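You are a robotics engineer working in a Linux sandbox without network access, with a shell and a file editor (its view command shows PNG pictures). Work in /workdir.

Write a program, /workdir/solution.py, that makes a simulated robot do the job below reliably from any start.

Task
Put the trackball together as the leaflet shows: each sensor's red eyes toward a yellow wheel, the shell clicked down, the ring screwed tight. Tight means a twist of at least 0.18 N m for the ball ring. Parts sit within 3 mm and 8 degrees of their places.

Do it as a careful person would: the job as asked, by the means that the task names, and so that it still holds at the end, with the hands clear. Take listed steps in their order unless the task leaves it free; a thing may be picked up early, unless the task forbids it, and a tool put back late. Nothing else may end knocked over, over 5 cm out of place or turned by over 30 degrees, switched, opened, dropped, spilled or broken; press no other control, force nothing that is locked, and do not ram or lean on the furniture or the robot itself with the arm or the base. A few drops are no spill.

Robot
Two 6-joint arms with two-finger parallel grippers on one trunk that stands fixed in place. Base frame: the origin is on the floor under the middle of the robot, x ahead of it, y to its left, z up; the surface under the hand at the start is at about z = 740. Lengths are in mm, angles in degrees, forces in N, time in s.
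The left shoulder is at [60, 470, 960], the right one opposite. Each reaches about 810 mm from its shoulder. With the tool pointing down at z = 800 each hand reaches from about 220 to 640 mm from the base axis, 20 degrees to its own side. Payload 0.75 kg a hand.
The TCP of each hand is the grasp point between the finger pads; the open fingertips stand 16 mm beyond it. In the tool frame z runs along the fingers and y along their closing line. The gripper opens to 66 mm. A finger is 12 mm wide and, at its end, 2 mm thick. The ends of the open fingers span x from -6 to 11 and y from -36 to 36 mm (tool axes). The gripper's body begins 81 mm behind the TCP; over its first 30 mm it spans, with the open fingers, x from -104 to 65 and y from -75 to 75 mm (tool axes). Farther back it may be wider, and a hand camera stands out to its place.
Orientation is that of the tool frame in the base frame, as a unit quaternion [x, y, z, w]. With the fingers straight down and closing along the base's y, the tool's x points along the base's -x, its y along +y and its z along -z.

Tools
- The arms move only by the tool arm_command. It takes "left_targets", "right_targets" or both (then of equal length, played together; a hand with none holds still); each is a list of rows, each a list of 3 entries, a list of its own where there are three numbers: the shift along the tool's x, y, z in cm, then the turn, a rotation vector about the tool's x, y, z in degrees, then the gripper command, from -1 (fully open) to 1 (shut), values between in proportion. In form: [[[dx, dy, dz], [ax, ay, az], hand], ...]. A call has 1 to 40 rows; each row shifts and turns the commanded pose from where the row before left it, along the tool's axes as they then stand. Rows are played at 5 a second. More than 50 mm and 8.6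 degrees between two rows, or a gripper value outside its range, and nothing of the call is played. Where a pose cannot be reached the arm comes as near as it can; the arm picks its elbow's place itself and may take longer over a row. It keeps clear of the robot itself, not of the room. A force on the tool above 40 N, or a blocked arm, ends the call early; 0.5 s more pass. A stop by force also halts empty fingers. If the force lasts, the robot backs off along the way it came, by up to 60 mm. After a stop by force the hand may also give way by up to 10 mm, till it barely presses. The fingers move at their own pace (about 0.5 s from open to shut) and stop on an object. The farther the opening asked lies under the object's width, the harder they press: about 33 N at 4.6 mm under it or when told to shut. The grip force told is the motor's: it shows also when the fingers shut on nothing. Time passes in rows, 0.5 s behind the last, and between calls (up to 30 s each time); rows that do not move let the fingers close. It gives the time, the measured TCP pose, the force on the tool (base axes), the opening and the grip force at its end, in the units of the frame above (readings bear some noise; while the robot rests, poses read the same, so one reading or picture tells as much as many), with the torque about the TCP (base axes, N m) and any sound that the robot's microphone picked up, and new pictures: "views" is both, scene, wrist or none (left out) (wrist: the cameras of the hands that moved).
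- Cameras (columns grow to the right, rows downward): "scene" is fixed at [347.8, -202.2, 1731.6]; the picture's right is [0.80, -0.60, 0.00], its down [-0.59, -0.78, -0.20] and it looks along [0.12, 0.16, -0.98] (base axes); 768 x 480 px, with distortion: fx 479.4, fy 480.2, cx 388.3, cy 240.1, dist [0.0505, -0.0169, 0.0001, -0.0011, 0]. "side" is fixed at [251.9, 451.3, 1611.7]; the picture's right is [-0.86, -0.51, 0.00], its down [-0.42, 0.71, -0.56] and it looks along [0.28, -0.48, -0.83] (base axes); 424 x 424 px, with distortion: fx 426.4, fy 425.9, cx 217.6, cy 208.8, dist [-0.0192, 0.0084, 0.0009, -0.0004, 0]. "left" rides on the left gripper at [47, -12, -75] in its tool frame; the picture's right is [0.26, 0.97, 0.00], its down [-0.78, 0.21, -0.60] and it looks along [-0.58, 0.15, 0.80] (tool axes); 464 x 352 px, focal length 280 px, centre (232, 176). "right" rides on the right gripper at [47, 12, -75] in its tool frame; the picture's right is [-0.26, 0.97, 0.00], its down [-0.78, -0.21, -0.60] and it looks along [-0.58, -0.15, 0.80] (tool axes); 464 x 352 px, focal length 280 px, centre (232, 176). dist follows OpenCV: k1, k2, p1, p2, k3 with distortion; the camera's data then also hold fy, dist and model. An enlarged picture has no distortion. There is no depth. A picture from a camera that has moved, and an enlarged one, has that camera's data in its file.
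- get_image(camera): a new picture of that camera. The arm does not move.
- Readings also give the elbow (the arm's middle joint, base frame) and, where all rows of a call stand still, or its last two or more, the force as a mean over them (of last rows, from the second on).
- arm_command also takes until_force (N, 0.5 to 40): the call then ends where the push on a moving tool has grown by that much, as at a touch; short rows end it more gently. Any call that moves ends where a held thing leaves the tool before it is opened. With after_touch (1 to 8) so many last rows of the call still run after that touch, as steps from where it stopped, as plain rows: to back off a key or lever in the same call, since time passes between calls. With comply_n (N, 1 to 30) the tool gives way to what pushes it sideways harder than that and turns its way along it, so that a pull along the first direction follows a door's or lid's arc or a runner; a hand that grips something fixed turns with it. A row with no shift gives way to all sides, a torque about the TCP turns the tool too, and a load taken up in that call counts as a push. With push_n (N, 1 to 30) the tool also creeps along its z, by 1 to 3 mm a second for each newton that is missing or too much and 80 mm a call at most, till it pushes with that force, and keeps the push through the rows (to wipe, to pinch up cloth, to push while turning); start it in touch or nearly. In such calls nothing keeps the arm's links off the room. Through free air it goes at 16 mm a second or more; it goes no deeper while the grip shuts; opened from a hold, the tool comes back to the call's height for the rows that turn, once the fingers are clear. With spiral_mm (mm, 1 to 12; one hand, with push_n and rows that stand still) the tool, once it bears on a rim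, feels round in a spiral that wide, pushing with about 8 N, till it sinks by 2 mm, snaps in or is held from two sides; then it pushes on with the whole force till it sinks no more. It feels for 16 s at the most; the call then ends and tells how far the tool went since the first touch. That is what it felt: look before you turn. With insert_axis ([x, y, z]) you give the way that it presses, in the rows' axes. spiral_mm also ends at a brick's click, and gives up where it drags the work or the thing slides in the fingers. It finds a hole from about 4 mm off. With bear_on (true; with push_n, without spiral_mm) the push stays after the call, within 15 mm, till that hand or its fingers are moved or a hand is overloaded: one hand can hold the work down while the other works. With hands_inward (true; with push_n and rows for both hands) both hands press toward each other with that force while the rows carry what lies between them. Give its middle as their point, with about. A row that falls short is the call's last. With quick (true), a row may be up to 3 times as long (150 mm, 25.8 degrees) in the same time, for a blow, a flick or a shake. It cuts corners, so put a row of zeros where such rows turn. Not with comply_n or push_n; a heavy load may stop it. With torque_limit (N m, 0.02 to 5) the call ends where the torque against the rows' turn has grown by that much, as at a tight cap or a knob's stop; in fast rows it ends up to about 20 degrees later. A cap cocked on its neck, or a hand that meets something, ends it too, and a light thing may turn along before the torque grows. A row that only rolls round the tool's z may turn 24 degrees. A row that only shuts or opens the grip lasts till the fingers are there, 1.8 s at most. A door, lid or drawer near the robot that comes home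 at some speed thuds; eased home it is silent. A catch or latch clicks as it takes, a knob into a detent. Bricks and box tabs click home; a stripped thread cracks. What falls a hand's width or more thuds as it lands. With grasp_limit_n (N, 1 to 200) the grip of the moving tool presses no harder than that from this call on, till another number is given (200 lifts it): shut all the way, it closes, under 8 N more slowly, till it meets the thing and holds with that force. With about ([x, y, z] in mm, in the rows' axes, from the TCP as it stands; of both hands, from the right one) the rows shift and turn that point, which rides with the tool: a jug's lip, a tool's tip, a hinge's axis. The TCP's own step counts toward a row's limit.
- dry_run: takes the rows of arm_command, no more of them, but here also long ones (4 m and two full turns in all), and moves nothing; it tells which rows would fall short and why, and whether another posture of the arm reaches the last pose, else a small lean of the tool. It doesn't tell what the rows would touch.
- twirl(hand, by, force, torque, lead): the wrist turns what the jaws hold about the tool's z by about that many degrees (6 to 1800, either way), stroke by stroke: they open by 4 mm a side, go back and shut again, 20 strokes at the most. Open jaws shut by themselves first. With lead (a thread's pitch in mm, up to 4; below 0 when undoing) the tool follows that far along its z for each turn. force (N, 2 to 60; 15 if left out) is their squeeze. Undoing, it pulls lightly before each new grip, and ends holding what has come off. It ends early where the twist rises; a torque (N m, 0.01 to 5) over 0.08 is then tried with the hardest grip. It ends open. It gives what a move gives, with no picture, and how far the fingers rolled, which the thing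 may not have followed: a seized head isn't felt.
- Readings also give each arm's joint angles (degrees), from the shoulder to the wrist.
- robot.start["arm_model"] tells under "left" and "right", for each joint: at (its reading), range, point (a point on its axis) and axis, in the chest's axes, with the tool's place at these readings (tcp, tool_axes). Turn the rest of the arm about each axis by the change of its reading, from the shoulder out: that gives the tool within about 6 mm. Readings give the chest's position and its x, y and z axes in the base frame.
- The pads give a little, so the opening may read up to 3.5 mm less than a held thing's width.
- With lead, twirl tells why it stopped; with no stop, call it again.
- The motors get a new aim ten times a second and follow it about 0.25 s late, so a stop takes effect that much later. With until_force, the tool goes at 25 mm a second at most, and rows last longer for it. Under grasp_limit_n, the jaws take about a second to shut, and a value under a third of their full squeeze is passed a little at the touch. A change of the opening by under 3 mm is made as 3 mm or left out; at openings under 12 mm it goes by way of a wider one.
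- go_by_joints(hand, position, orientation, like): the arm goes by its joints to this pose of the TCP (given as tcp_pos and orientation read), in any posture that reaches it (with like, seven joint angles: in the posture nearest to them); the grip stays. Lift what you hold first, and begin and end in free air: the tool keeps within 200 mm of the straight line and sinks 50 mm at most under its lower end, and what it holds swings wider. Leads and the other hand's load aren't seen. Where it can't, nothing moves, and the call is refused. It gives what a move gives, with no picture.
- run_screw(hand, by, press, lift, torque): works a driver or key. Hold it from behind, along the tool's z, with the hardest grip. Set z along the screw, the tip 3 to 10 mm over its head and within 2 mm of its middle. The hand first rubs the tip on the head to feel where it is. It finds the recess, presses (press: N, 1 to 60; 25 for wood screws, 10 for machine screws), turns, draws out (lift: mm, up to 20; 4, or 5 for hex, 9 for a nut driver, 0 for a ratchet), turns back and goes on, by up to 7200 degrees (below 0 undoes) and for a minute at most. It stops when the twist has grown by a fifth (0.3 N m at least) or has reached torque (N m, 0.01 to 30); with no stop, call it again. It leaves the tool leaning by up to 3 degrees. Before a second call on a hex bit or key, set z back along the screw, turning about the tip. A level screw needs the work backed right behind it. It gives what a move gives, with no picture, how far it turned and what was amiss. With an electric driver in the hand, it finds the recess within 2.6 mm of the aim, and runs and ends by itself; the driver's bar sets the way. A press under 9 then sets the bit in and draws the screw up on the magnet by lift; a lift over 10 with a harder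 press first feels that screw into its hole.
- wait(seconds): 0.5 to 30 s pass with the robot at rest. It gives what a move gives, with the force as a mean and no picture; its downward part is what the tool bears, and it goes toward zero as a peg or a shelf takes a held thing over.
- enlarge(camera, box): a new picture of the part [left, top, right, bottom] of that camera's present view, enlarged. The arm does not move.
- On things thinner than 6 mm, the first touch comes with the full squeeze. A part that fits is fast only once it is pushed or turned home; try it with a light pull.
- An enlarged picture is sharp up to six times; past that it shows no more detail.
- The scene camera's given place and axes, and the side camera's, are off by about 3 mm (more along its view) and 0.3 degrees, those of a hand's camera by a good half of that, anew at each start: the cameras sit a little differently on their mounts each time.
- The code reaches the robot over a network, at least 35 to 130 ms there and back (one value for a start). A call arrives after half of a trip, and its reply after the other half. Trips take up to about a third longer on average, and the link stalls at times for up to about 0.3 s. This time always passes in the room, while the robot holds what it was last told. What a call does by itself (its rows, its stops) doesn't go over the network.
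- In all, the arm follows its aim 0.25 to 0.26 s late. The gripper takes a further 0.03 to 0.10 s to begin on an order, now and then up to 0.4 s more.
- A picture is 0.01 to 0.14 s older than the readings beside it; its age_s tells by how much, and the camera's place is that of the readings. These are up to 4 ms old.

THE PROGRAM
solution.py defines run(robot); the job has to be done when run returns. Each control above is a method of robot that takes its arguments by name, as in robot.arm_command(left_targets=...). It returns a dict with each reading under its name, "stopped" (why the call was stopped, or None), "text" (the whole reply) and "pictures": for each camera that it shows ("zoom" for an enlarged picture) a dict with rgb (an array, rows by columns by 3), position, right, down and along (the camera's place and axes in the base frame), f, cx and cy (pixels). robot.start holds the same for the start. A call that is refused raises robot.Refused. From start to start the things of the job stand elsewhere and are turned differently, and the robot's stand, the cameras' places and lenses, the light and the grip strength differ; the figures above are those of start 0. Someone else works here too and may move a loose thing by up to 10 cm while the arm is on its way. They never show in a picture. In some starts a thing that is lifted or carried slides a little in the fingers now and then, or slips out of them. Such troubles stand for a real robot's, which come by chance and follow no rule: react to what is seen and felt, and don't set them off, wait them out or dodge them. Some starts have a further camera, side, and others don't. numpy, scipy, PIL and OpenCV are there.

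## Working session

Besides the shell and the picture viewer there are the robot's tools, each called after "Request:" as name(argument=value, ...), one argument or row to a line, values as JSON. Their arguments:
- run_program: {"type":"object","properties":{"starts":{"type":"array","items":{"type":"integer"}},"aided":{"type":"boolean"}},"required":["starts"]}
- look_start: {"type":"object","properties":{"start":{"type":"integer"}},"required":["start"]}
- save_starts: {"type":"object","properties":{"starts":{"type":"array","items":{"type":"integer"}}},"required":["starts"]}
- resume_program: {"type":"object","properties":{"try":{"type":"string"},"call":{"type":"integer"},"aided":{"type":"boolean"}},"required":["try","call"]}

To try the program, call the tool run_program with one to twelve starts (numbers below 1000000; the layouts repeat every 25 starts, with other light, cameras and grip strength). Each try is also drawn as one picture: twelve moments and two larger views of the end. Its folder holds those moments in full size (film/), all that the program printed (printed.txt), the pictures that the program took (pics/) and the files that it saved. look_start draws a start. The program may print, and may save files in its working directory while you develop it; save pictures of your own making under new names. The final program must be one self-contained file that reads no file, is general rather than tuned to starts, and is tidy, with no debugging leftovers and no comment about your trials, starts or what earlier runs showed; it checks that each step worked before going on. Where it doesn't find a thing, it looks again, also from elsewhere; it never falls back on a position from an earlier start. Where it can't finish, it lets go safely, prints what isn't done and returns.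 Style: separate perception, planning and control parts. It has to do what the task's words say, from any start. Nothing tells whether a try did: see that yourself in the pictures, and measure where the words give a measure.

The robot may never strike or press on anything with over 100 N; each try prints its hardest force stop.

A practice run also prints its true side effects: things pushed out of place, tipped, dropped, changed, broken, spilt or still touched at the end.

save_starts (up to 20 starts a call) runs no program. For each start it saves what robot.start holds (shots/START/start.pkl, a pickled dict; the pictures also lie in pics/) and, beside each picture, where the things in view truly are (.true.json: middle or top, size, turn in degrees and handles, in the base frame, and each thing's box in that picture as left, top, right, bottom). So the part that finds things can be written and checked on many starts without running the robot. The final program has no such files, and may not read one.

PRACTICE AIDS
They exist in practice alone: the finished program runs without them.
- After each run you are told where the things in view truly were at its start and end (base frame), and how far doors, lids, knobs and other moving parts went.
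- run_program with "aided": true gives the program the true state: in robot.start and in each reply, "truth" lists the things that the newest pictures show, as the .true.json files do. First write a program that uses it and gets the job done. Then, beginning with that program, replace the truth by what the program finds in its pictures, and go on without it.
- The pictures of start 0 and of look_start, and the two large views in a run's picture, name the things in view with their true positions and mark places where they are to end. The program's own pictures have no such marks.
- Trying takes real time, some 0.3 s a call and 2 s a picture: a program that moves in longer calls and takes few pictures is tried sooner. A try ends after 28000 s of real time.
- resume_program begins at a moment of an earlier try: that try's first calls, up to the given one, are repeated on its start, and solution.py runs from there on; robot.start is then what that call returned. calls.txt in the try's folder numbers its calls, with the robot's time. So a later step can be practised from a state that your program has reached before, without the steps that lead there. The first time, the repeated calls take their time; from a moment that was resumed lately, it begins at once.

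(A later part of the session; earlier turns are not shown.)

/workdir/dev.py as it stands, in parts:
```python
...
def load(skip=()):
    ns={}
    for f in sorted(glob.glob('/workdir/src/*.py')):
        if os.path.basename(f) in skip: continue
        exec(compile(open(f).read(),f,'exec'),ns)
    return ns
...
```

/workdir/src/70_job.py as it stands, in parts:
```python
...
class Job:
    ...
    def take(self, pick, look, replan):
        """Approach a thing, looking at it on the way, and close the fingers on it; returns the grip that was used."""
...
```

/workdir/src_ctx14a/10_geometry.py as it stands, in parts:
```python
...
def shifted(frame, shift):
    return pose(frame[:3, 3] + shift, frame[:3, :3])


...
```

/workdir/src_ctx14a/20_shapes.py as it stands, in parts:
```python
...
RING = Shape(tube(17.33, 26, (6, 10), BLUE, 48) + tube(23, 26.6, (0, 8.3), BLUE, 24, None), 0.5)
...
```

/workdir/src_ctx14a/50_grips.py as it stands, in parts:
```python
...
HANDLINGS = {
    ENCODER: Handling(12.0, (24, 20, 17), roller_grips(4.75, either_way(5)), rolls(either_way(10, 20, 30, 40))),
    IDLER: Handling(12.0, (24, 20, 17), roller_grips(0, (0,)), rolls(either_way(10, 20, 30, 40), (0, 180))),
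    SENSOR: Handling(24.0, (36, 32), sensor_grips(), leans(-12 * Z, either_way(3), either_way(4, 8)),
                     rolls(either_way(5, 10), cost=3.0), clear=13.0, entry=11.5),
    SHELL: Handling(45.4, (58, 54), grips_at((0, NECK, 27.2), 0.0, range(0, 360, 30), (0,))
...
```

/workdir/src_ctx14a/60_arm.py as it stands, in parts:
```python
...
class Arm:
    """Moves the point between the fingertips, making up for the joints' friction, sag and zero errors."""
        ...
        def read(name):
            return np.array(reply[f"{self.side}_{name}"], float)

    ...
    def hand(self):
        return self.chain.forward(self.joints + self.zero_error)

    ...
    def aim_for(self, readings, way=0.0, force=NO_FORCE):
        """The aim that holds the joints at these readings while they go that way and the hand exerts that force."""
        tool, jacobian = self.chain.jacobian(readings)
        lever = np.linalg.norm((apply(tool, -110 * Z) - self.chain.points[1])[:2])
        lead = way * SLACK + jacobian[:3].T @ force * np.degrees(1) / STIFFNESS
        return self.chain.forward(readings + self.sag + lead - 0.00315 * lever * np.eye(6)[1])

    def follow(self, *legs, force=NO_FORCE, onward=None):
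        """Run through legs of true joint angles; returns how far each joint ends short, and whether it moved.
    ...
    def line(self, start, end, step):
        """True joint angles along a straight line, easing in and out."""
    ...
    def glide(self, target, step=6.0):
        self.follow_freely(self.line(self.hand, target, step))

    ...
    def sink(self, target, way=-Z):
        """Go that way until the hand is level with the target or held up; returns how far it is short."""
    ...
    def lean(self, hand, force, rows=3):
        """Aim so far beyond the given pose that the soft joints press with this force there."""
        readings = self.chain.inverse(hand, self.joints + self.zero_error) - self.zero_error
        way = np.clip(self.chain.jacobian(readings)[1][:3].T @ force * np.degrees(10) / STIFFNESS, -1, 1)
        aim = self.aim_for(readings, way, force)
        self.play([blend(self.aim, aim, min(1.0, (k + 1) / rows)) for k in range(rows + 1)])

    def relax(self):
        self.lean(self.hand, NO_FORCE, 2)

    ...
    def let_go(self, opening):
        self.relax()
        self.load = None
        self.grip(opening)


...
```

View /workdir/runs/057_start315/film.png

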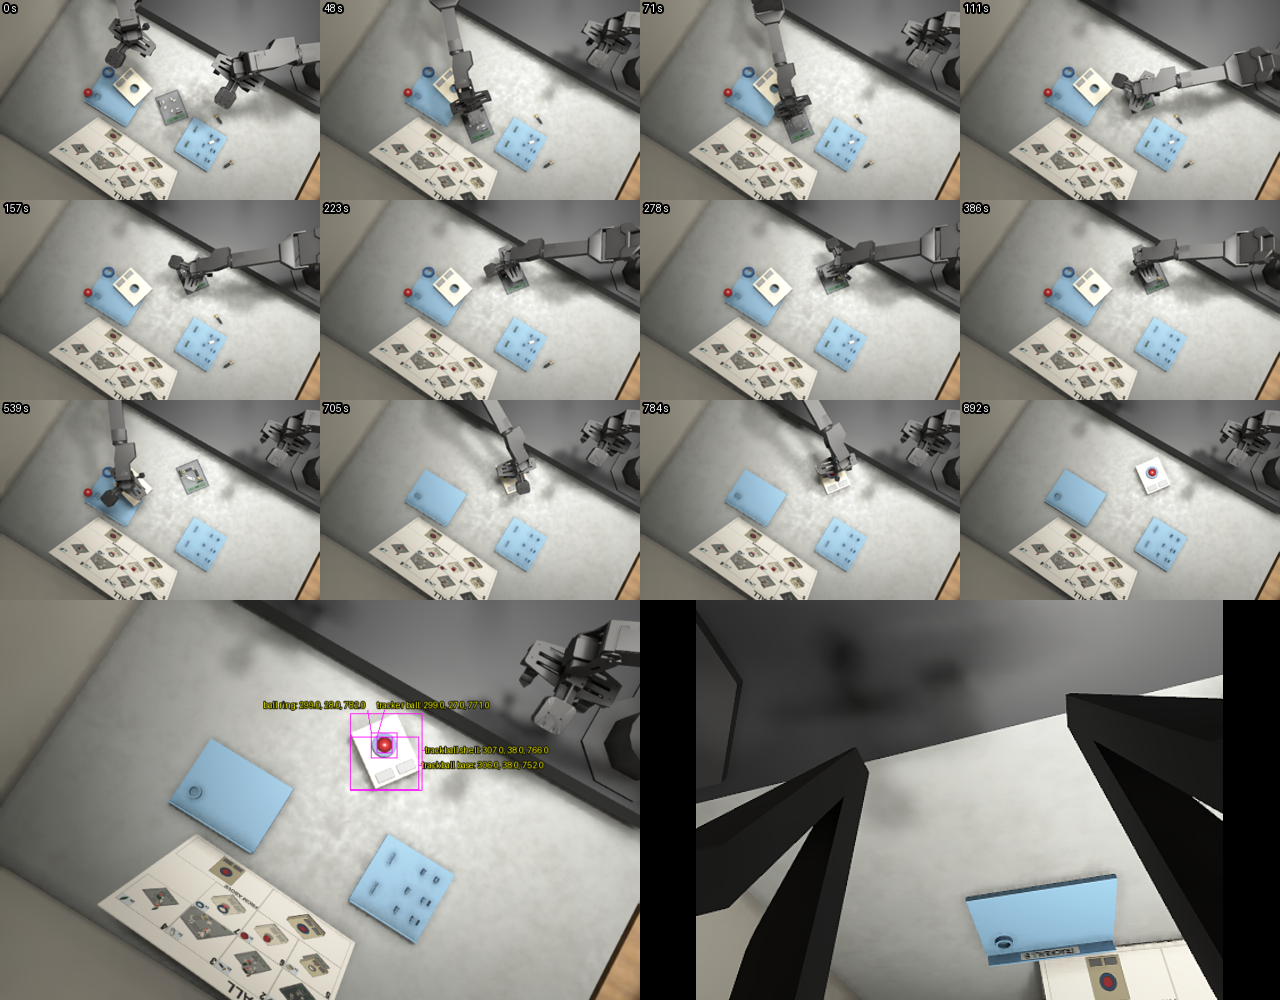

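```bash
cd /workdir && for f in runs/037_start20/printed.txt runs/039_start101/printed.txt; do echo "== $f"; grep -B14 -A22 "pop" $f | grep -v " try " | cut -c1-170 | head -70; done
```

```text
== runs/037_start20/printed.txt
fine 6.6 0.17 -52.5 [(764.0, -168.0), (780.0, -73.0)] []
fine 5.4 0.27 -44.5 [(764.0, -168.0), (780.0, -81.0)] []
fine 8.6 0.38 -37.0 [(764.0, -168.0), (780.0, -88.0)] []
fine 6.5 0.43 -29.3 [(764.0, -168.0), (780.0, -96.0)] []
fine 12.3 1.06 -22.1 [(764.0, -169.0), (780.0, -97.0)] []
fine 12.1 0.87 -13.9 [(764.0, -169.0), (780.0, -97.0)] []
   SOUND ['heard: pop']
fine 15.3 0.45 -5.3 [(764.0, -169.0), (780.0, -97.0)] ['heard: pop']
fine 13.4 0.49 2.8 [(764.0, -169.0), (780.0, -98.0)] []
fine 13.5 0.75 10.4 [(764.0, -171.0), (780.0, -99.0)] []
fine 16.7 0.58 18.9 [(764.0, -171.0), (780.0, -99.0)] []
fine 13.4 1.16 25.9 [(764.0, -174.0), (780.0, -102.0)] []
   SOUND ['heard: snap']
fine 9.1 0.32 35.0 [(764.0, 179.0), (780.0, -109.0)] ['heard: snap']
== runs/039_start101/printed.txt
2226 survey scene shell(270 51 747;-96) leaflet(647 -91 740;-79) roller (470 216 740;-90) shell h(459 -164 741;-80)
2237   see#108 shell r30 s0.99 l0.99 /3 n126 (-0.40 -0.57 0.76 | 0.3 -0.6 -0.2)
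2237    base [269.0 53.3 740.0 | 0.1 0.0 yaw -95.5] [ 0.1  -0.15 -0.2   0.88  0.54  1.57]
2237   see#109 ring r4 s0.77 l0.93 /1 n215 (0.15 0.14 -2.24 | 0.8 -0.1 -1.2)
Setback: the left hand does not come to rest at its place.
2388 survey scene shell(270 51 747;-96) leaflet(647 -91 740;-79) roller (470 216 740;-90) shell h(458 -165 740;-80)
2398   see#110 shell r30 s0.90 l0.98 /1 n146 (-2.64 -1.59 -0.01 | -0.6 0.3 0.3)
2398    base [270.8 51.1 740.0 | 0.0 -0.0 yaw -95.5] [ 0.24 -0.13 -0.25  0.49 -0.01  1.56]
2398   see#111 ring r4 s0.83 l0.88 /1 n203 (0.15 -0.77 -2.13 | 0.3 -0.8 -2.6)
Setback: the left hand does not come to rest at its place.
2552 survey scene shell(254 105 746;-72) leaflet(647 -91 740;-79) roller (470 216 740;-90) shell h(458 -165 740;-80)
2561   see#112 shell r30 s0.99 l0.99 /5 n119 (-0.17 2.07 -0.57 | 0.2 -0.2 -0.3)
2561    base [254.1 106.2 740.0 | 0.0 -0.0 yaw -72.5] [ 0.33 -0.14 -0.37  0.7   0.38  1.84]
2561   see#113 ring r4 s0.81 l0.87 /1 n195 (0.33 -0.83 -1.89 | -0.2 -0.5 -0.9)
2581    SOUND ['heard: pop']
Setback: the left hand does not come to rest at its place.
Not done: the ring is not tight.
```

```bash
cd /workdir && grep -n "" runs/057_start315/calls.txt | awk '$2>=790 && $2<=822' | cut -c1-80; sed -n 75,165p src/20_shapes.py
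```

```text
469:469 791.3 s arm_command
470:470 793.3 s arm_command
471:471 795.0 s arm_command
472:472 796.6 s arm_command
473:473 798.5 s arm_command
474:474 800.0 s arm_command
475:475 800.8 s arm_command
476:476 801.8 s arm_command
477:477 802.8 s arm_command
478:478 803.8 s arm_command
479:479 804.8 s arm_command
480:480 806.1 s arm_command
481:481 807.3 s arm_command
482:482 808.5 s arm_command
483:483 809.8 s arm_command
484:484 811.0 s arm_command
485:485 812.2 s arm_command
486:486 813.5 s arm_command
487:487 814.7 s arm_command
488:488 816.0 s arm_command
489:489 817.2 s arm_command
490:490 818.0 s go_by_joints
491:491 819.3 s arm_command
492:492 820.7 s arm_command
def base_solids():
    layers = ((2.6, 0), (0, 2.6), (0, 6.75), (1.2, 7.95))
    plate = [(*corner, z) for inset, z in layers for corner in spots(SIDES, SIDES) * (55 - inset, 67.4 - inset)]
    solids = [Solid(plate, GREY, "outline")]
    for s in SIDES:
        solids.append(prism(1, (-63.1, 63.1), [(s * 49.55, 7.95), (s * 51.85, 7.95), (s * 49.55, 13.75)], GREY))
        solids.append(prism(0, (-50.8, 50.8), [(s * 62.08, 7.95), (s * 64.15, 7.95), (s * 62.08, 13.75)], GREY))
        solids.append(block((s * 18.5, s * 31.45), (-53.35, -47.5), (9.6, 15.85), BLACK))
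        solids.append(block((s * 23.4, s * 26.55), (-51.5, -49.35), (15.85, 17.2), RED))
    solids.append(block((-42, 42), (-58.4, -42.45), (7.95, 9.6), GREEN))
    solids.append(block((-9, 9), (-53.6, -47.25), (9.6, 12.6), BLACK))
    for seat in ENCODER_SEATS:
        solids += placed(encoder_cradles(-12.05, 0, WHITE), seat)
    for seat in SENSOR_SEATS:
        solids += placed(slot((0.85, 12.15), (3.82, 15.12), (-12.05, -4.07), 1.11, BLACK), seat)
    return solids + placed(idler_cradles(-12.05, 0, WHITE), IDLER_SEAT)


def shell_solids():
    neck = tube(19.7, 22.8, (24.4, 32.2), CREAM) + tube(21, 31, (25, 27.1), CREAM, 12, None)
    solids = placed(neck, pose((0, NECK, 0)))
    for s in SIDES:
        solids.append(block((s * 5.35, s * 45), (-60.35, -39), (27.1, 30.05), BUTTON))
        solids.append(block((s * 21, s * 55), (-67.5, 67.5), (25, 27.1), CREAM))
        solids.append(block((-21, 21), (NECK + s * 21, s * 67.5), (25, 27.1), CREAM))
        solids.append(block((s * 52.5, s * 55), (-67.5, 67.5), (0, 25), CREAM))
        solids.append(block((-52.5, 52.5), (s * 65, s * 67.5), (0, 25), CREAM))
    return solids


def holder_solids(half_width):
    xs = (-half_width, half_width)
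    return [block(xs, (-85, 85), (0, PLATE), SKY), block(xs, (81, 85), (PLATE, 28), SKY)]


def roller_holder_solids():
    solids = holder_solids(85) + placed(idler_cradles(10, 23, SLATE), pose((-38.6, -54.6, 0)))
    for y in (44.7, -2.4):
        solids += placed(encoder_cradles(10, 23, SLATE), pose((-38.6, y, 0)))
    for stand in SENSOR_STANDS:
        solids += placed(slot((0.85, 12.15), (4.1, 15.6), (-12, -4.9), 0.95, SLATE), stand)
    return solids


def rod(span, radius, bevel, colour):
    rings = [(span[0], radius - bevel), (span[0] + bevel, radius), (span[1] - bevel, radius), (span[1], radius - bevel)]
    return Solid([(x, *point) for x, size in rings for point in circle(size, 32)], colour, "outline")


def sphere(radius, colour):
    latitudes = np.radians(np.arange(-84, 85, 12))
    return Solid([(*point, radius * np.sin(a)) for a in latitudes for point in circle(radius * np.cos(a), 30)], colour)


def sensor_solids():
    """The board with its solder pads on both faces, and the block with the two eyes, which look along x."""
    def dot(x, height, middle, radius, colour):
        return Solid([(x, *point) for point in circle(radius, 8) + middle] + [(x + height, *middle)], colour)

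    pads = [(-6.18, 7.51), (-4.44, 5.74), (4.1, 7.27), (-1.57, 2.6), (8.66, 2.55), (-8.62, -1.45), (-9.25, -4.55),
            (4.28, -3.32), (-0.53, -6.08), (-2.88, -7.5), (1.75, -7.43), (5.97, -8.74), (9.5, -5.15)]
    solids = [block((-0.8, 0.8), (-12, 12), (-12, 12), GREEN), block((0.8, 4.6), (-5.9, 5.9), (5.05, 11.3), BLACK)]
    solids += [dot(4.6, 0.4, (s * 3.0, 7.8), 2.05, RED) for s in SIDES]
    return solids + [dot(s * 0.8, s * 0.02, pad, 0.59, TAN) for s in SIDES for pad in pads]


BASE = Shape(base_solids(), 0.7)
ENCODER = Shape([rod((-26, 26), 3.04, 0.8, STEEL), rod((-9.4, 19), 6, 0.75, RUBBER),
                 prism(0, (-22.52, -19.86), circle(10.02, 40), YELLOW)], 0.4)
IDLER = Shape([rod((-17.5, 17.5), 3, 0.8, STEEL), rod((-11.1, 11.1), 6.07, 0.8, STEEL)], 0.4)
SENSOR, BARE_SENSOR = Shape(sensor_solids(), 0.4), Shape(sensor_solids()[:2])
SHELL = Shape(shell_solids(), 0.8)
BALL = Shape([sphere(19.05, RED)], 1.0)
RING = Shape(tube(17.33, 26, (6, 10), BLUE, 48) + tube(23, 26.6, (0, 8.3), BLUE, 24, None), 0.5)
ROLLER_HOLDER = Shape(roller_holder_solids(), 1.0)
SHELL_HOLDER = Shape(holder_solids(110) + placed(tube(10.5, 14.5, (10, 16), SKY, 16), pose((72, 35, 0))), 1.5)
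LEAFLET = Shape([prism(0, (-210, 210), [(0, 0), (0, 4), (186, 265), (193, 265), (193, 0)], WHITE)], 4.0)
DECK = Shape([block((-200, 170), (-650, 650), (0, 815), INK, None)])


class Thing:
    def __init__(self, shape, frame):
        self.shape, self.frame = shape, frame

    @property
    def body(self):
        return self.shape, self.frame

    @property
    def place(self):
        return self.frame[:3, 3]
```

```bash
cd /workdir && cat build.py src/12_dev.py; ls -t exp*.py | head -3; cat exp11.py | head -60; cat src/36_handcam.py | sed -n 1,93p
```

```text
import glob,sys,re
final='--final' in sys.argv
parts=[]
for f in sorted(glob.glob('/workdir/src/*.py')):
    lines=open(f).read().splitlines()
    if final: lines=[l for l in lines if not l.rstrip().endswith('#dev')]
    t='\n'.join(lines).strip('\n')
    if t: parts.append(t)
s='\n\n\n'.join(parts)+'\n'
open('/workdir/solution.py','w').write(s)
compile(s,'solution.py','exec'); print(len(s.splitlines()),'lines', 'final' if final else 'dev')
import pickle  #dev
CLOCK, NOTES = [0.0], [0]  #dev
np.set_printoptions(suppress=True, precision=2, linewidth=200)  #dev
def log(*words): print('%4d' % CLOCK[0], *words, file=open('log.txt', 'a'))  #dev
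def fmt(F): return '[%.1f %.1f %.1f | %.1f %.1f yaw %.1f]' % (*F[:3, 3], *np.degrees(np.arcsin(F[2, :2])), heading(F[:3, 0]))  #dev
def rel(A, B): D = inv(A) @ B; return '(%.2f %.2f %.2f | %.1f %.1f %.1f)' % (*D[:3, 3], *turn_of(D[:3, :3]))  #dev
def name_of(shape): return KINDS[shape].name if shape in KINDS else 'fingers'  #dev
def note(view, shape, guesses, others, fit, radius, swing, text):  #dev
    NOTES[0] += 1  #dev
    log('  see#%d' % NOTES[0], name_of(shape), 'r%d' % radius, text, 'n%d' % fit.count, rel(guesses[0], fit.frame))  #dev
    rest = [(name_of(s), f, abs(s.corners[:, 1]).min() * 2 + 0.1) for s, f in others]  #dev
    pickle.dump((view.picture, view.frame, name_of(shape), guesses, rest, fit.frame, radius, swing), open('see_%03d.pkl' % NOTES[0], 'wb'))  #dev
exp_sink.py
exp_ik.py
exp11.py
from exp5 import *
def run(robot):
    robot,(L,R),(B,hold)=load_ckpt('e',robot); base=Thing('base',BASE,B)
    def st(tag,im=False):
        T=robot.get_image(camera='right')['truth'] if im else []
        print(tag,R.force[2],R.reply['right_wrist_torque'][2],R.joints[5].round(1),[ (t['centre'][2],t['yaw']) for t in T if t['name'] in ('ball ring','trackball shell')],[l for l in R.reply['text'].splitlines() if 'heard' in l or 'stopped' in l])
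    def roll(deg,step,**o):
        n=int(np.ceil(abs(deg)/step)); d=round(deg/n,1); g=float(np.clip(1-2*R.asked/66,-1,1))
        R.take(robot.arm_command(right_targets=[[[0,0,0],[0,0,d],g]]*n,**o)); R.aim=R.aim@inv(TIP)@pose(rotation=turn(Z*d*n))@TIP
        return R.reply['stopped']
    for i in range(12):
        roll(8,2); st('fine',True)
# ----------------------------------------------------------------------------- perception: the hand's camera

def hand_view(arm, points=None, margin=0.0):
    """A picture from the hand; with points, enlarged to hold them and a margin in mm around them."""
    frame = arm.hand @ arm.mount
    if points is None:
        return View(arm.robot.get_image(camera=arm.side)["pictures"][arm.side], frame)
    whole = View(arm.robot.start["pictures"][arm.side], frame)
    pixels, pad = whole.project(points), margin * whole.scale(np.mean(points, 0))
    low, high = np.clip([pixels.min(0) - pad, pixels.max(0) + pad], 0, whole.size)
    half = np.clip(((high - low) / whole.size).max(), 1 / 6, 1) * whole.size / 2
    middle = np.clip((low + high) / 2, half, whole.size - half)
    box = np.r_[middle - half, middle + half].round().astype(int).tolist()
    return View(arm.robot.enlarge(camera=arm.side, box=box)["pictures"]["zoom"], frame)


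def view_of(arm, thing, margin):
    return hand_view(arm, apply(thing.frame, thing.shape.corners), margin)


def own_fingers(arm):
    return [(fingers(arm.opening), arm.hand)]


def calibrate_mount(arm):
    """Find how the camera sits by the look of the fingers at two openings; returns whether that worked."""
    seen, slack = [], (6, 6, 6, 0.35, 0.35, 0.35)
    for opening in (16.0, 50.0):
        arm.grip(opening)
        seen.append((View(hand_view(arm).picture, arm.mount), fingers(arm.opening)))
    guesses = [matches(view, shape, [np.eye(4)], (), 5.0, slack)[0].frame for view, shape in seen]
    best = max((fit_shapes(seen, guess, (), (6, 4, 3), slack, 700) for guess in guesses), key=lambda fit: fit.score)
    log('mount', arm.side, '%.2f' % best.score, rel(np.eye(4), best.frame))  #dev
    if best.score > 0.55:
        arm.mount = inv(best.frame) @ arm.mount
    return best.score > 0.55


def turned(spins, pitches=(0,)):
    return [pose(rotation=turn(Z * spin) @ turn(Y * pitch)) for spin in spins for pitch in pitches]


# The ways in which a thing may lie when only its level pose is known.
LIES = {ENCODER: turned((-6, 6), (-12, 6, 22)), IDLER: turned((-12, 0, 12), (-22, 0, 22)),
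        SENSOR: turned((-6, 0, 6, 174, 180, 186)), RING: turned(range(0, 360, 60), (17,)),
        SHELL: turned((-4, 4)), BASE: turned((-4, 4)), BALL: []}
ROUND_ABOUT = {ENCODER: X, IDLER: X, RING: Z}
LEAST_LIKENESS = 0.25


def level(frame):
    return flat(*frame[:3, 3], heading(frame[:3, 0]))


def steadied(shape, frame, before):
    """The frame without any turn that the shape's roundness hides."""
    if shape not in ROUND_ABOUT:
        return frame
    axis = ROUND_ABOUT[shape]
    return pose(frame[:3, 3], turn_between(before[:3, :3] @ axis, frame[:3, :3] @ axis) @ before[:3, :3])


def rough_guesses(thing):
    return [thing.frame] + [level(thing.frame) @ lie for lie in LIES[thing.shape]]


def locate(view, shape, guesses, others, radius, swing=False, least_score=0.5, least_count=25):
    """Where a view shows the shape, at most about radius mm from one of the guesses; None if it doesn't."""
    if shape is SENSOR:
        fits, least_score = board_matches(view, guesses, others, radius), max(least_score, 0.56)
    else:
        slack = (0.6 * radius,) * 3 + (0.01 if shape is BALL else 3 + 0.4 * radius,) * 3
        fits = matches(view, shape, guesses, others, radius, slack, swing)
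    likenesses = [likeness(view, shape, fit.frame, others) for fit in fits]
    fit, alike = max(zip(fits, likenesses), key=lambda pair: pair[0].score + 0.5 * pair[1])
    note(view, shape, guesses, others, fit, radius, swing, 's%.2f l%.2f /%d' % (fit.score, alike, len(fits)))  #dev
    unmistakable = fit.score >= 0.85 and fit.count >= 100
    if fit.score < least_score or fit.count < least_count or (alike < LEAST_LIKENESS and not unmistakable):
        return None
    return steadied(shape, fit.frame, guesses[0])


def find_on(view, shape, base, others):
    """Where a view shows the shape lying anywhere on the base, or None."""
    height = 16 + KINDS[shape].rise
    guesses = [base.frame @ flat(0, 0, height, yaw) for yaw in range(0, 360, 15 if shape is not BALL else 360)]
    rough = matches(view, shape, guesses, [], 80, (10, 10, 10, 15, 15, 15))
    taken = [frame for other, frame in others if other is shape]
    for fit in rough[:4]:
        seen = locate(view, shape, rough_guesses(Thing(shape, fit.frame)), others, 10, least_score=0.65)
        if seen is not None and all(gap(seen, frame)[0] > 8 for frame in taken):
            return seen
    return None
```

```bash
cd /workdir && grep -n -A16 "def load_ckpt" *.py | grep -v "^solution" | head -50; cat mk.py | head -30
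```

```text
lab.py:29:def load_ckpt(name,robot):
lab.py-30-    start,n,ds,extra=pickle.load(open(f'/workdir/ckpt_{name}.pkl','rb')); robot=Proxy(robot,start); robot.n=n; arms=[]
lab.py-31-    for d in ds: a=Arm(robot,d['side']); a.__dict__.update(d); arms.append(a)
lab.py-32-    return robot,arms,extra
lab.py-33-
lab.py-34-NS['note']=lambda *a: None
lab.py-35-NS['log']=lambda *a: None
# python mk.py exp.py : library + experiment -> solution.py
import sys,glob
src=''.join(open(f).read()+'\n\n' for f in sorted(glob.glob('/workdir/src/*.py')))
open('/workdir/solution.py','w').write(src+open(sys.argv[1]).read())
```

Request:
save_starts(
  starts=[315],
)

```text
shots/315: start.pkl, pics/000_scene.true.json, pics/000_right.true.json, pics/000_left.true.json, pics/000_side.true.json
```

```bash
cd /workdir && cat > exp_pop.py <<'E'
class Proxy:
    def __init__(self, robot, start):
        self._r, self.start, self.Refused = robot, start, robot.Refused
    def __getattr__(self, k):
        return getattr(self._r, k)

def setup(robot):
    now = robot.start
    start = pickle.load(open('/workdir/shots/315/start.pkl', 'rb'))
    R = Arm(Proxy(robot, start), 'right')
    R.zero_error = np.array([0.27, 0.36, -0.74, -1.57, 2.12, 3.03])
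    R.take(now)
    R.asked = 0.0
    R.handling = HANDLINGS[RING]
    return R

def show(robot, R, tag):
    T = robot.get_image(camera='scene')['truth']
    T = T['things'] if isinstance(T, dict) else T
    print(tag, 'hand', R.hand[:3, 3].round(2), 'F', R.force, 'tw %.2f' % R.twist, [(t['name'][-5:], t['centre'], t['yaw'], t.get('tilt')) for t in T if t['name'] in ('ball ring', 'trackball shell', 'trackball base', 'tracker ball')], R.sounds)
    R.sounds = ''

def run(robot):
    R = setup(robot)
    print(robot.start['text'])
    show(robot, R, 'start')
    r = robot.arm_command(right_targets=[[[0, 0, 0], [0, 0, 0], 1.0]] * 2); R.take(r); show(robot, R, 'still')
    r = robot.arm_command(right_targets=[[[0, 0, -0.1], [0, 0, 0], 1.0]] * 2); R.take(r); show(robot, R, 'up2')
    r = robot.arm_command(right_targets=[[[0, 0, 0], [0, 0, 0], -1.0]] * 4); R.take(r); show(robot, R, 'open')
    r = robot.arm_command(right_targets=[[[0, 0, 0], [0, 0, 0], 1.0]] * 4); R.take(r); show(robot, R, 'shut')
    for i in range(9):
        r = robot.arm_command(right_targets=[[[0, 0, 0.1], [0, 0, 0], 1.0]] * 2); R.take(r); show(robot, R, 'down%d' % i)
        if r['stopped']: print(r['stopped']); break
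E
python mk.py exp_pop.py
```

```text
(no output)
```

Request:
resume_program(
  try="057_start315",
  call=479,
  aided=true,
)

```text
start 315: the program ran to its end; ended at 822 s after 27 calls; force stops 0; side effects: tb ring is still touched; picture: runs/059_start315/film.png
truly, at the start (base frame, mm): trackball base middle [473.0, 28.0, 752.0], turned 142.0 degrees; encoder roller middle [561.0, 362.0, 748.0], turned -25.0 degrees; sensor board middle [576.0, 165.0, 762.0], turned -91.0 degrees; encoder roller middle [412.0, 233.0, 748.0], turned 67.0 degrees; sensor board middle [502.0, 166.0, 762.0], turned -91.0 degrees; idler roller middle [514.0, 253.0, 756.0], turned -37.0 degrees; tracker ball middle [606.0, -318.0, 769.0], turned -55.0 degrees; trackball shell middle [485.0, -164.0, 766.0], turned -14.0 degrees; ball ring middle [483.0, -296.0, 754.0], turned -13.0 degrees; shell holder middle [564.0, -207.0, 754.0], turned -91.0 degrees; roller holder middle [545.0, 218.0, 754.0], turned -91.0 degrees
truly, at the end (base frame, mm): trackball base middle [306.0, 38.0, 752.0], turned 144.0 degrees; encoder roller middle [289.0, 51.0, 760.0], turned -126.0 degrees; sensor board middle [307.0, 75.0, 760.0], turned -126.0 degrees; encoder roller middle [297.0, 2.0, 760.0], turned 144.0 degrees; sensor board middle [321.0, -15.0, 760.0], turned 144.0 degrees; idler roller middle [321.0, 31.0, 760.0], turned -81.0 degrees; tracker ball middle [299.0, 27.0, 771.0], turned -59.0 degrees; trackball shell middle [307.0, 37.0, 764.0], turned 144.0 degrees; ball ring middle [299.0, 27.0, 781.0], turned -1.0 degrees; roller holder middle [545.0, 218.0, 754.0], turned -91.0 degrees; shell holder middle [564.0, -207.0, 754.0], turned -91.0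 degrees
, [306.0, 38.0, 752.0], 144.0, 0), (' ball', [299.0, 27.0, 771.0], -59.0, 4), ('shell', [306.0, 37.0, 764.0], 144.0, 0), (' ring', [299.0, 27.0, 781.0], -1.0, 0)] 
shut hand [295.95  26.68 781.06] F [3.1 6.6 1.9] tw -0.01 [(' base', [306.0, 38.0, 752.0], 144.0, 0), (' ball', [299.0, 27.0, 771.0], -59.0, 4), ('shell', [307.0, 37.0, 764.0], 144.0, 0), (' ring', [299.0, 27.0, 781.0], 0.0, 0)] 
down0 hand [295.92  26.22 780.97] F [1.5 5.2 9.3] tw 0.21 [(' base', [306.0, 38.0, 752.0], 144.0, 0), (' ball', [299.0, 27.0, 771.0], -59.0, 4), ('shell', [306.0, 37.0, 764.0], 144.0, 0), (' ring', [299.0, 27.0, 781.0], -1.0, 0)] 
down1 hand [295.91  26.36 780.85] F [ 2.1  2.7 11.8] tw 0.15 [(' base', [306.0, 38.0, 752.0], 144.0, 0), (' ball', [299.0, 27.0, 771.0], -59.0, 4), ('shell', [306.0, 37.0, 764.0], 144.0, 0), (' ring', [299.0, 27.0, 781.0], -1.0, 0)] 
down2 hand [295.91  26.26 780.85] F [-2.6 -3.9 12.8] tw 0.11 [(' base', [306.0, 38.0, 752.0], 144.0, 0), (' ball', [299.0, 27.0, 771.0], -59.0, 4), ('shell', [306.0, 37.0, 764.0], 144.0, 0), (' ring', [299.0, 27.0, 781.0], -1.0, 0)] 
down3 hand [295.92  26.31 780.87] F [-2.6 -7.  13.3] tw 0.13 [(' base', [306.0, 38.0, 752.0], 144.0, 0), (' ball', [299.0, 27.0, 771.0], -59.0, 4), ('shell', [306.0, 37.0, 764.0], 144.0, 0), (' ring', [299.0, 27.0, 781.0], -1.0, 0)] 
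down4 hand [296.02  26.41 780.77] F [ -5.7 -12.8  16.9] tw 0.13 [(' base', [306.0, 38.0, 752.0], 144.0, 0), (' ball', [299.0, 27.0, 771.0], -59.0, 4), ('shell', [306.0, 37.0, 764.0], 144.0, 0), (' ring', [299.0, 27.0, 781.0], -1.0, 0)] 
down5 hand [296.02  26.51 780.77] F [-2.9 -6.5 19.5] tw 0.17 [(' base', [306.0, 38.0, 752.0], 144.0, 0), (' ball', [299.0, 27.0, 771.0], -59.0, 4), ('shell', [307.0, 37.0, 764.0], 144.0, 0), (' ring', [299.0, 27.0, 781.0], -1.0, 0)] 
down6 hand [296.02  26.51 780.77] F [-3.8 -7.4 20.6] tw 0.12 [(' base', [306.0, 38.0, 752.0], 144.0, 0), (' ball', [299.0, 27.0, 771.0], -59.0, 4), ('shell', [307.0, 37.0, 764.0], 144.0, 0), (' ring', [299.0, 27.0, 781.0], -1.0, 0)] 
down7 hand [296.02  26.51 780.77] F [-4.2 -8.  23.2] tw 0.09 [(' base', [306.0, 38.0, 752.0], 144.0, 0), (' ball', [299.0, 27.0, 771.0], -59.0, 4), ('shell', [307.0, 37.0, 764.0], 144.0, 0), (' ring', [299.0, 27.0, 781.0], -1.0, 0)] 
down8 hand [296.12  26.61 780.67] F [-4.9 -9.4 24.8] tw 0.07 [(' base', [306.0, 38.0, 752.0], 144.0, 0), (' ball', [299.0, 27.0, 771.0], -59.0, 4), ('shell', [307.0, 37.0, 764.0], 144.0, 0), (' ring', [299.0, 27.0, 781.0], -1.0, 0)]
```

```bash
cd /workdir && cut -c1-330 runs/059_start315/printed.txt | head -40; ls runs | tail -4
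```

```text
time_s: 804.8
left_tcp_pos: [124.1, 228.1, 969.5]
left_orientation: [0.008, 1.0, 0.002, 0.013]
left_ft_force: [-0.1, 0.4, 0.1]
left_wrist_torque: [-0.03, -0.03, 0.0]
left_gripper_width: 65.8
left_grip_force: 0.1
left_joint angles: [76.3, -17.8, 0.0, 126.2, -1.6, 71.5, 75.9]
left_elbow: [51.9, 504.0, 1264.0]
right_tcp_pos: [293.3, 31.8, 799.0]
right_orientation: [0.999, 0.036, -0.001, -0.018]
right_ft_force: [0.6, 1.4, 10.1]
right_wrist_torque: [-0.44, -0.1, 0.16]
right_gripper_width: 52.4
right_grip_force: 32.1
right_joint angles: [64.7, 49.9, 0.0, 61.5, 1.2, 66.8, -119.9]
right_elbow: [174.9, -228.1, 1107.9]
right joints allow a turn about the tool's z of: [290.0, -50.0]
chest position: [-0.2, 0.2, 960.1]
chest axes: [[1.0, 0.0, 0.0001], [0.0, 1.0, -0.0001], [-0.0001, 0.0001, 1.0]]
heard: pop
start hand [296.05  26.78 781.06] F [ 0.6  1.4 10.1] tw 0.16 [(' base', [306.0, 38.0, 752.0], 144.0, 0), (' ball', [299.0, 27.0, 771.0], -59.0, 4), ('shell', [306.0, 37.0, 765.0], 144.0, 0), (' ring', [299.0, 27.0, 781.0], 0.0, 0)] heard: pop
still hand [295.95  26.68 781.06] F [0.6 0.6 9.5] tw 0.19 [(' base', [306.0, 38.0, 752.0], 144.0, 0), (' ball', [299.0, 27.0, 771.0], -59.0, 4), ('shell', [306.0, 37.0, 765.0], 144.0, 0), (' ring', [299.0, 27.0, 781.0], 0.0, 0)] 
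up2 hand [295.91  26.67 781.05] F [-0.1  0.5  6.2] tw 0.12 [(' base', [306.0, 38.0, 752.0], 144.0, 0), (' ball', [299.0, 27.0, 771.0], -59.0, 4), ('shell', [306.0, 37.0, 764.0], 144.0, 0), (' ring', [299.0, 27.0, 781.0], -1.0, 0)] 
open hand [296.53  27.64 781.23] F [ 2.1  4.5 -0.8] tw 0.02 [(' base', [306.0, 38.0, 752.0], 144.0, 0), (' ball', [299.0, 27.0, 771.0], -59.0, 4), ('shell', [306.0, 37.0, 764.0], 144.0, 0), (' ring', [299.0, 27.0, 781.0], -1.0, 0)] 
shut hand [295.95  26.68 781.06] F [3.1 6.6 1.9] tw -0.01 [(' base', [306.0, 38.0, 752.0], 144.0, 0), (' ball', [299.0, 27.0, 771.0], -59.0, 4), ('shell', [307.0, 37.0, 764.0], 144.0, 0), (' ring', [299.0, 27.0, 781.0], 0.0, 0)] 
down0 hand [295.92  26.22 780.97] F [1.5 5.2 9.3] tw 0.21 [(' base', [306.0, 38.0, 752.0], 144.0, 0), (' ball', [299.0, 27.0, 771.0], -59.0, 4), ('shell', [306.0, 37.0, 764.0], 144.0, 0), (' ring', [299.0, 27.0, 781.0], -1.0, 0)] 
down1 hand [295.91  26.36 780.85] F [ 2.1  2.7 11.8] tw 0.15 [(' base', [306.0, 38.0, 752.0], 144.0, 0), (' ball', [299.0, 27.0, 771.0], -59.0, 4), ('shell', [306.0, 37.0, 764.0], 144.0, 0), (' ring', [299.0, 27.0, 781.0], -1.0, 0)] 
down2 hand [295.91  26.26 780.85] F [-2.6 -3.9 12.8] tw 0.11 [(' base', [306.0, 38.0, 752.0], 144.0, 0), (' ball', [299.0, 27.0, 771.0], -59.0, 4), ('shell', [306.0, 37.0, 764.0], 144.0, 0), (' ring', [299.0, 27.0, 781.0], -1.0, 0)] 
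down3 hand [295.92  26.31 780.87] F [-2.6 -7.  13.3] tw 0.13 [(' base', [306.0, 38.0, 752.0], 144.0, 0), (' ball', [299.0, 27.0, 771.0], -59.0, 4), ('shell', [306.0, 37.0, 764.0], 144.0, 0), (' ring', [299.0, 27.0, 781.0], -1.0, 0)] 
down4 hand [296.02  26.41 780.77] F [ -5.7 -12.8  16.9] tw 0.13 [(' base', [306.0, 38.0, 752.0], 144.0, 0), (' ball', [299.0, 27.0, 771.0], -59.0, 4), ('shell', [306.0, 37.0, 764.0], 144.0, 0), (' ring', [299.0, 27.0, 781.0], -1.0, 0)] 
down5 hand [296.02  26.51 780.77] F [-2.9 -6.5 19.5] tw 0.17 [(' base', [306.0, 38.0, 752.0], 144.0, 0), (' ball', [299.0, 27.0, 771.0], -59.0, 4), ('shell', [307.0, 37.0, 764.0], 144.0, 0), (' ring', [299.0, 27.0, 781.0], -1.0, 0)] 
down6 hand [296.02  26.51 780.77] F [-3.8 -7.4 20.6] tw 0.12 [(' base', [306.0, 38.0, 752.0], 144.0, 0), (' ball', [299.0, 27.0, 771.0], -59.0, 4), ('shell', [307.0, 37.0, 764.0], 144.0, 0), (' ring', [299.0, 27.0, 781.0], -1.0, 0)] 
down7 hand [296.02  26.51 780.77] F [-4.2 -8.  23.2] tw 0.09 [(' base', [306.0, 38.0, 752.0], 144.0, 0), (' ball', [299.0, 27.0, 771.0], -59.0, 4), ('shell', [307.0, 37.0, 764.0], 144.0, 0), (' ring', [299.0, 27.0, 781.0], -1.0, 0)] 
down8 hand [296.12  26.61 780.67] F [-4.9 -9.4 24.8] tw 0.07 [(' base', [306.0, 38.0, 752.0], 144.0, 0), (' ball', [299.0, 27.0, 771.0], -59.0, 4), ('shell', [307.0, 37.0, 764.0], 144.0, 0), (' ring', [299.0, 27.0, 781.0], -1.0, 0)] 
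057_start321
057_start322
057_start323
059_start315
```

```bash
cd /workdir && grep -h SOUND runs/0[45]*/log.txt | sed 's/.*SOUND//' | sort | uniq -c; python - <<'E'
s=open('/workdir/exp_pop.py').read()
s=s[:s.index('def run(robot)')]
s=s.replace("    R.asked = 0.0\n","    R.asked = 0.0\n    R.aim = R.aim_for(R.joints, 0.0, -4 * Z)\n")
s=s.replace("'tw %.2f' % R.twist,","'tw %.2f' % R.twist,")
s+='''def run(robot):
    R = setup(robot)
    show(robot, R, 'start')
    hand = R.hand
    R.relax(); show(robot, R, 'relaxed')
    R.follow(R.line(R.hand, shifted(hand, 7 * Z), 2.0)); show(robot, R, 'lifted')
    R.sink(shifted(hand, -3 * Z)); show(robot, R, 'sunk')
    hand = R.hand
    for force in range(6, 23, 2):
        R.lean(hand, -force * Z, 2)
        snapped = 'snap' in R.sounds
        show(robot, R, 'press %d' % force)
        if snapped: break
    R.let_go(66.0); show(robot, R, 'let go')
    R.glide(shifted(R.hand, 22 * Z), 4.0); show(robot, R, 'up')
'''
open('/workdir/exp_pop.py','w').write(s)
E
python mk.py exp_pop.py
```

```text
      2  ['heard: pop']
     75  ['heard: snap']
```

Request:
resume_program(
  try="057_start315",
  call=479,
  aided=true,
)

```text
start 315: the program crashed; ended at 826 s after 26 calls; force stops 1, the hardest at 40 N; side effects: tb ring is still touched; picture: runs/060_start315/film.png
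truly, at the start (base frame, mm): trackball base middle [473.0, 28.0, 752.0], turned 142.0 degrees; encoder roller middle [561.0, 362.0, 748.0], turned -25.0 degrees; sensor board middle [576.0, 165.0, 762.0], turned -91.0 degrees; encoder roller middle [412.0, 233.0, 748.0], turned 67.0 degrees; sensor board middle [502.0, 166.0, 762.0], turned -91.0 degrees; idler roller middle [514.0, 253.0, 756.0], turned -37.0 degrees; tracker ball middle [606.0, -318.0, 769.0], turned -55.0 degrees; trackball shell middle [485.0, -164.0, 766.0], turned -14.0 degrees; ball ring middle [483.0, -296.0, 754.0], turned -13.0 degrees; shell holder middle [564.0, -207.0, 754.0], turned -91.0 degrees; roller holder middle [545.0, 218.0, 754.0], turned -91.0 degrees
truly, at the end (base frame, mm): trackball base middle [306.0, 38.0, 752.0], turned 144.0 degrees; encoder roller middle [297.0, 2.0, 760.0], turned 144.0 degrees; tracker ball middle [299.0, 27.0, 771.0], turned -59.0 degrees; trackball shell middle [306.0, 37.0, 764.0], turned 144.0 degrees; ball ring middle [299.0, 27.0, 781.0], turned -1.0 degrees; roller holder middle [545.0, 218.0, 754.0], turned -91.0 degrees; shell holder middle [564.0, -207.0, 754.0], turned -91.0 degrees
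se', [306.0, 38.0, 752.0], 144.0, 0), (' ball', [299.0, 27.0, 771.0], -59.0, 4), ('shell', [306.0, 37.0, 765.0], 144.0, 0), (' ring', [299.0, 27.0, 782.0], -1.0, 0)] 
press 12 hand [296.28  26.48 781.26] F [ 0.6  1.5 23. ] tw 0.13 [(' base', [306.0, 38.0, 752.0], 144.0, 0), (' ball', [299.0, 27.0, 771.0], -59.0, 4), ('shell', [306.0, 37.0, 765.0], 144.0, 0), (' ring', [299.0, 27.0, 782.0], -1.0, 0)] 
press 14 hand [296.18  26.39 780.46] F [ 0.5  5.  25.5] tw 0.05 [(' base', [306.0, 38.0, 752.0], 144.0, 0), (' ball', [299.0, 27.0, 771.0], -59.0, 4), ('shell', [306.0, 37.0, 764.0], 144.0, 0), (' ring', [299.0, 27.0, 781.0], -1.0, 0)] 
press 16 hand [296.13  26.55 780.18] F [ 0.3  0.7 28.7] tw 0.06 [(' base', [306.0, 38.0, 752.0], 144.0, 0), (' ball', [299.0, 27.0, 771.0], -59.0, 4), ('shell', [306.0, 37.0, 764.0], 144.0, 0), (' ring', [299.0, 27.0, 781.0], -1.0, 0)] 
press 18 hand [296.18  26.56 780.19] F [ 1.5  4.2 33.5] tw 0.10 [(' base', [306.0, 38.0, 752.0], 144.0, 0), (' ball', [299.0, 27.0, 771.0], -59.0, 4), ('shell', [306.0, 37.0, 764.0], 144.0, 0), (' ring', [299.0, 27.0, 781.0], -1.0, 0)] 
press 20 hand [296.18  26.66 780.09] F [ 3.9  9.6 37.2] tw 0.09 [(' base', [306.0, 38.0, 752.0], 144.0, 0), (' ball', [299.0, 27.0, 771.0], -59.0, 4), ('shell', [306.0, 37.0, 764.0], 144.0, 0), (' ring', [299.0, 27.0, 781.0], -1.0, 0)] 
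Traceback (most recent call last):
  File "solution.py", line 2378, in run
    R.lean(hand, -force * Z, 2)
    ~~~~~~^^^^^^^^^^^^^^^^^^^^^
  File "solution.py", line 1778, in lean
    self.play([blend(self.aim, aim, min(1.0, (k + 1) / rows)) for k in range(rows + 1)])
    ~~~~~~~~~^^^^^^^^^^^^^^^^^^^^^^^^^^^^^^^^^^^^^^^^^^^^^^^^^^^^^^^^^^^^^^^^^^^^^^^^^^^
  File "solution.py", line 1625, in play
    self.send(steps)
    ~~~~~~~~~^^^^^^^
  File "solution.py", line 1615, in send
    self.call(self.robot.arm_command, **{f"{self.side}_targets": rows})
    ~~~~~~~~~^^^^^^^^^^^^^^^^^^^^^^^^^^^^^^^^^^^^^^^^^^^^^^^^^^^^^^^^^^
  File "solution.py", line 1566, in call
    raise Setback(f"the {self.side} arm was {reply['stopped']}")
<run_path>.Setback: the right arm was stopped in row 3 (right hand): the force on the tool passed its limit at 40 N (the readings are from after the stop); the commanded pose is now the measured one
```

```bash
cd /workdir && sed "s/(' base'.*(' ball'[^)]*), //" runs/060_start315/printed.txt | cut -c1-230 | head -14
```

```text
start hand [296.05  26.78 781.06] F [ 0.6  1.4 10.1] tw 0.16 [('shell', [306.0, 37.0, 765.0], 144.0, 0), (' ring', [299.0, 27.0, 781.0], 0.0, 0)] heard: pop
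relaxed hand [295.87  26.64 781.15] F [-1.2 -3.6  3.1] tw 0.18 [('shell', [306.0, 37.0, 765.0], 144.0, 0), (' ring', [299.0, 27.0, 781.0], -1.0, 0)] 
lifted hand [296.    26.44 783.38] F [ 0.9  1.9 -5.4] tw 0.02 [('shell', [306.0, 37.0, 767.0], 144.0, 0), (' ring', [299.0, 27.0, 784.0], -1.0, 0)] 
sunk hand [296.42  27.13 783.66] F [-0.9 -1.4  3.1] tw 0.01 [('shell', [306.0, 38.0, 767.0], 144.0, 0), (' ring', [299.0, 28.0, 784.0], -1.0, 0)] 
press 6 hand [296.41  27.02 781.56] F [ 1.4  4.5 15.4] tw 0.16 [('shell', [306.0, 38.0, 765.0], 144.0, 0), (' ring', [299.0, 28.0, 782.0], -1.0, 0)] 
press 8 hand [296.28  26.68 781.46] F [ 1.   4.9 17.7] tw 0.09 [('shell', [306.0, 37.0, 765.0], 144.0, 0), (' ring', [299.0, 27.0, 782.0], -1.0, 0)] 
press 10 hand [296.28  26.48 781.36] F [-0.2 -0.9 20.7] tw 0.13 [('shell', [306.0, 37.0, 765.0], 144.0, 0), (' ring', [299.0, 27.0, 782.0], -1.0, 0)] 
press 12 hand [296.28  26.48 781.26] F [ 0.6  1.5 23. ] tw 0.13 [('shell', [306.0, 37.0, 765.0], 144.0, 0), (' ring', [299.0, 27.0, 782.0], -1.0, 0)] 
press 14 hand [296.18  26.39 780.46] F [ 0.5  5.  25.5] tw 0.05 [('shell', [306.0, 37.0, 764.0], 144.0, 0), (' ring', [299.0, 27.0, 781.0], -1.0, 0)] 
press 16 hand [296.13  26.55 780.18] F [ 0.3  0.7 28.7] tw 0.06 [('shell', [306.0, 37.0, 764.0], 144.0, 0), (' ring', [299.0, 27.0, 781.0], -1.0, 0)] 
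press 18 hand [296.18  26.56 780.19] F [ 1.5  4.2 33.5] tw 0.10 [('shell', [306.0, 37.0, 764.0], 144.0, 0), (' ring', [299.0, 27.0, 781.0], -1.0, 0)] 
press 20 hand [296.18  26.66 780.09] F [ 3.9  9.6 37.2] tw 0.09 [('shell', [306.0, 37.0, 764.0], 144.0, 0), (' ring', [299.0, 27.0, 781.0], -1.0, 0)] 
Traceback (most recent call last):
```

```bash
cd /workdir && python - <<'E'
s=open('/workdir/exp_pop.py').read()
s=s[:s.index('def run(robot)')]
s=s.replace("if t['name'] in ('ball ring', 'trackball shell', 'trackball base', 'tracker ball')","if t['name'] in ('trackball shell',)")
s+='''def run(robot):
    R = setup(robot)
    home = R.hand
    for lift in (7, 10, 14, 20):
        R.relax()
        R.follow(R.line(R.hand, shifted(home, lift * Z), 2.0))
        R.sink(shifted(home, (lift - 2) * Z), Z); show(robot, R, 'lifted %d' % lift)
        R.sink(shifted(home, -3 * Z)); 
        hand = R.hand
        snapped = 'snap' in R.sounds
        show(robot, R, 'sunk')
        for force in range(6, 17, 2):
            R.lean(hand, -force * Z, 2)
            snapped |= 'snap' in R.sounds
            if snapped: break
        show(robot, R, 'press %d' % force)
        if snapped: break
    R.let_go(66.0); show(robot, R, 'let go')
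    R.glide(shifted(R.hand, 22 * Z), 4.0); show(robot, R, 'up')
'''
open('/workdir/exp_pop.py','w').write(s)
E
python mk.py exp_pop.py
```

```text
(no output)
```

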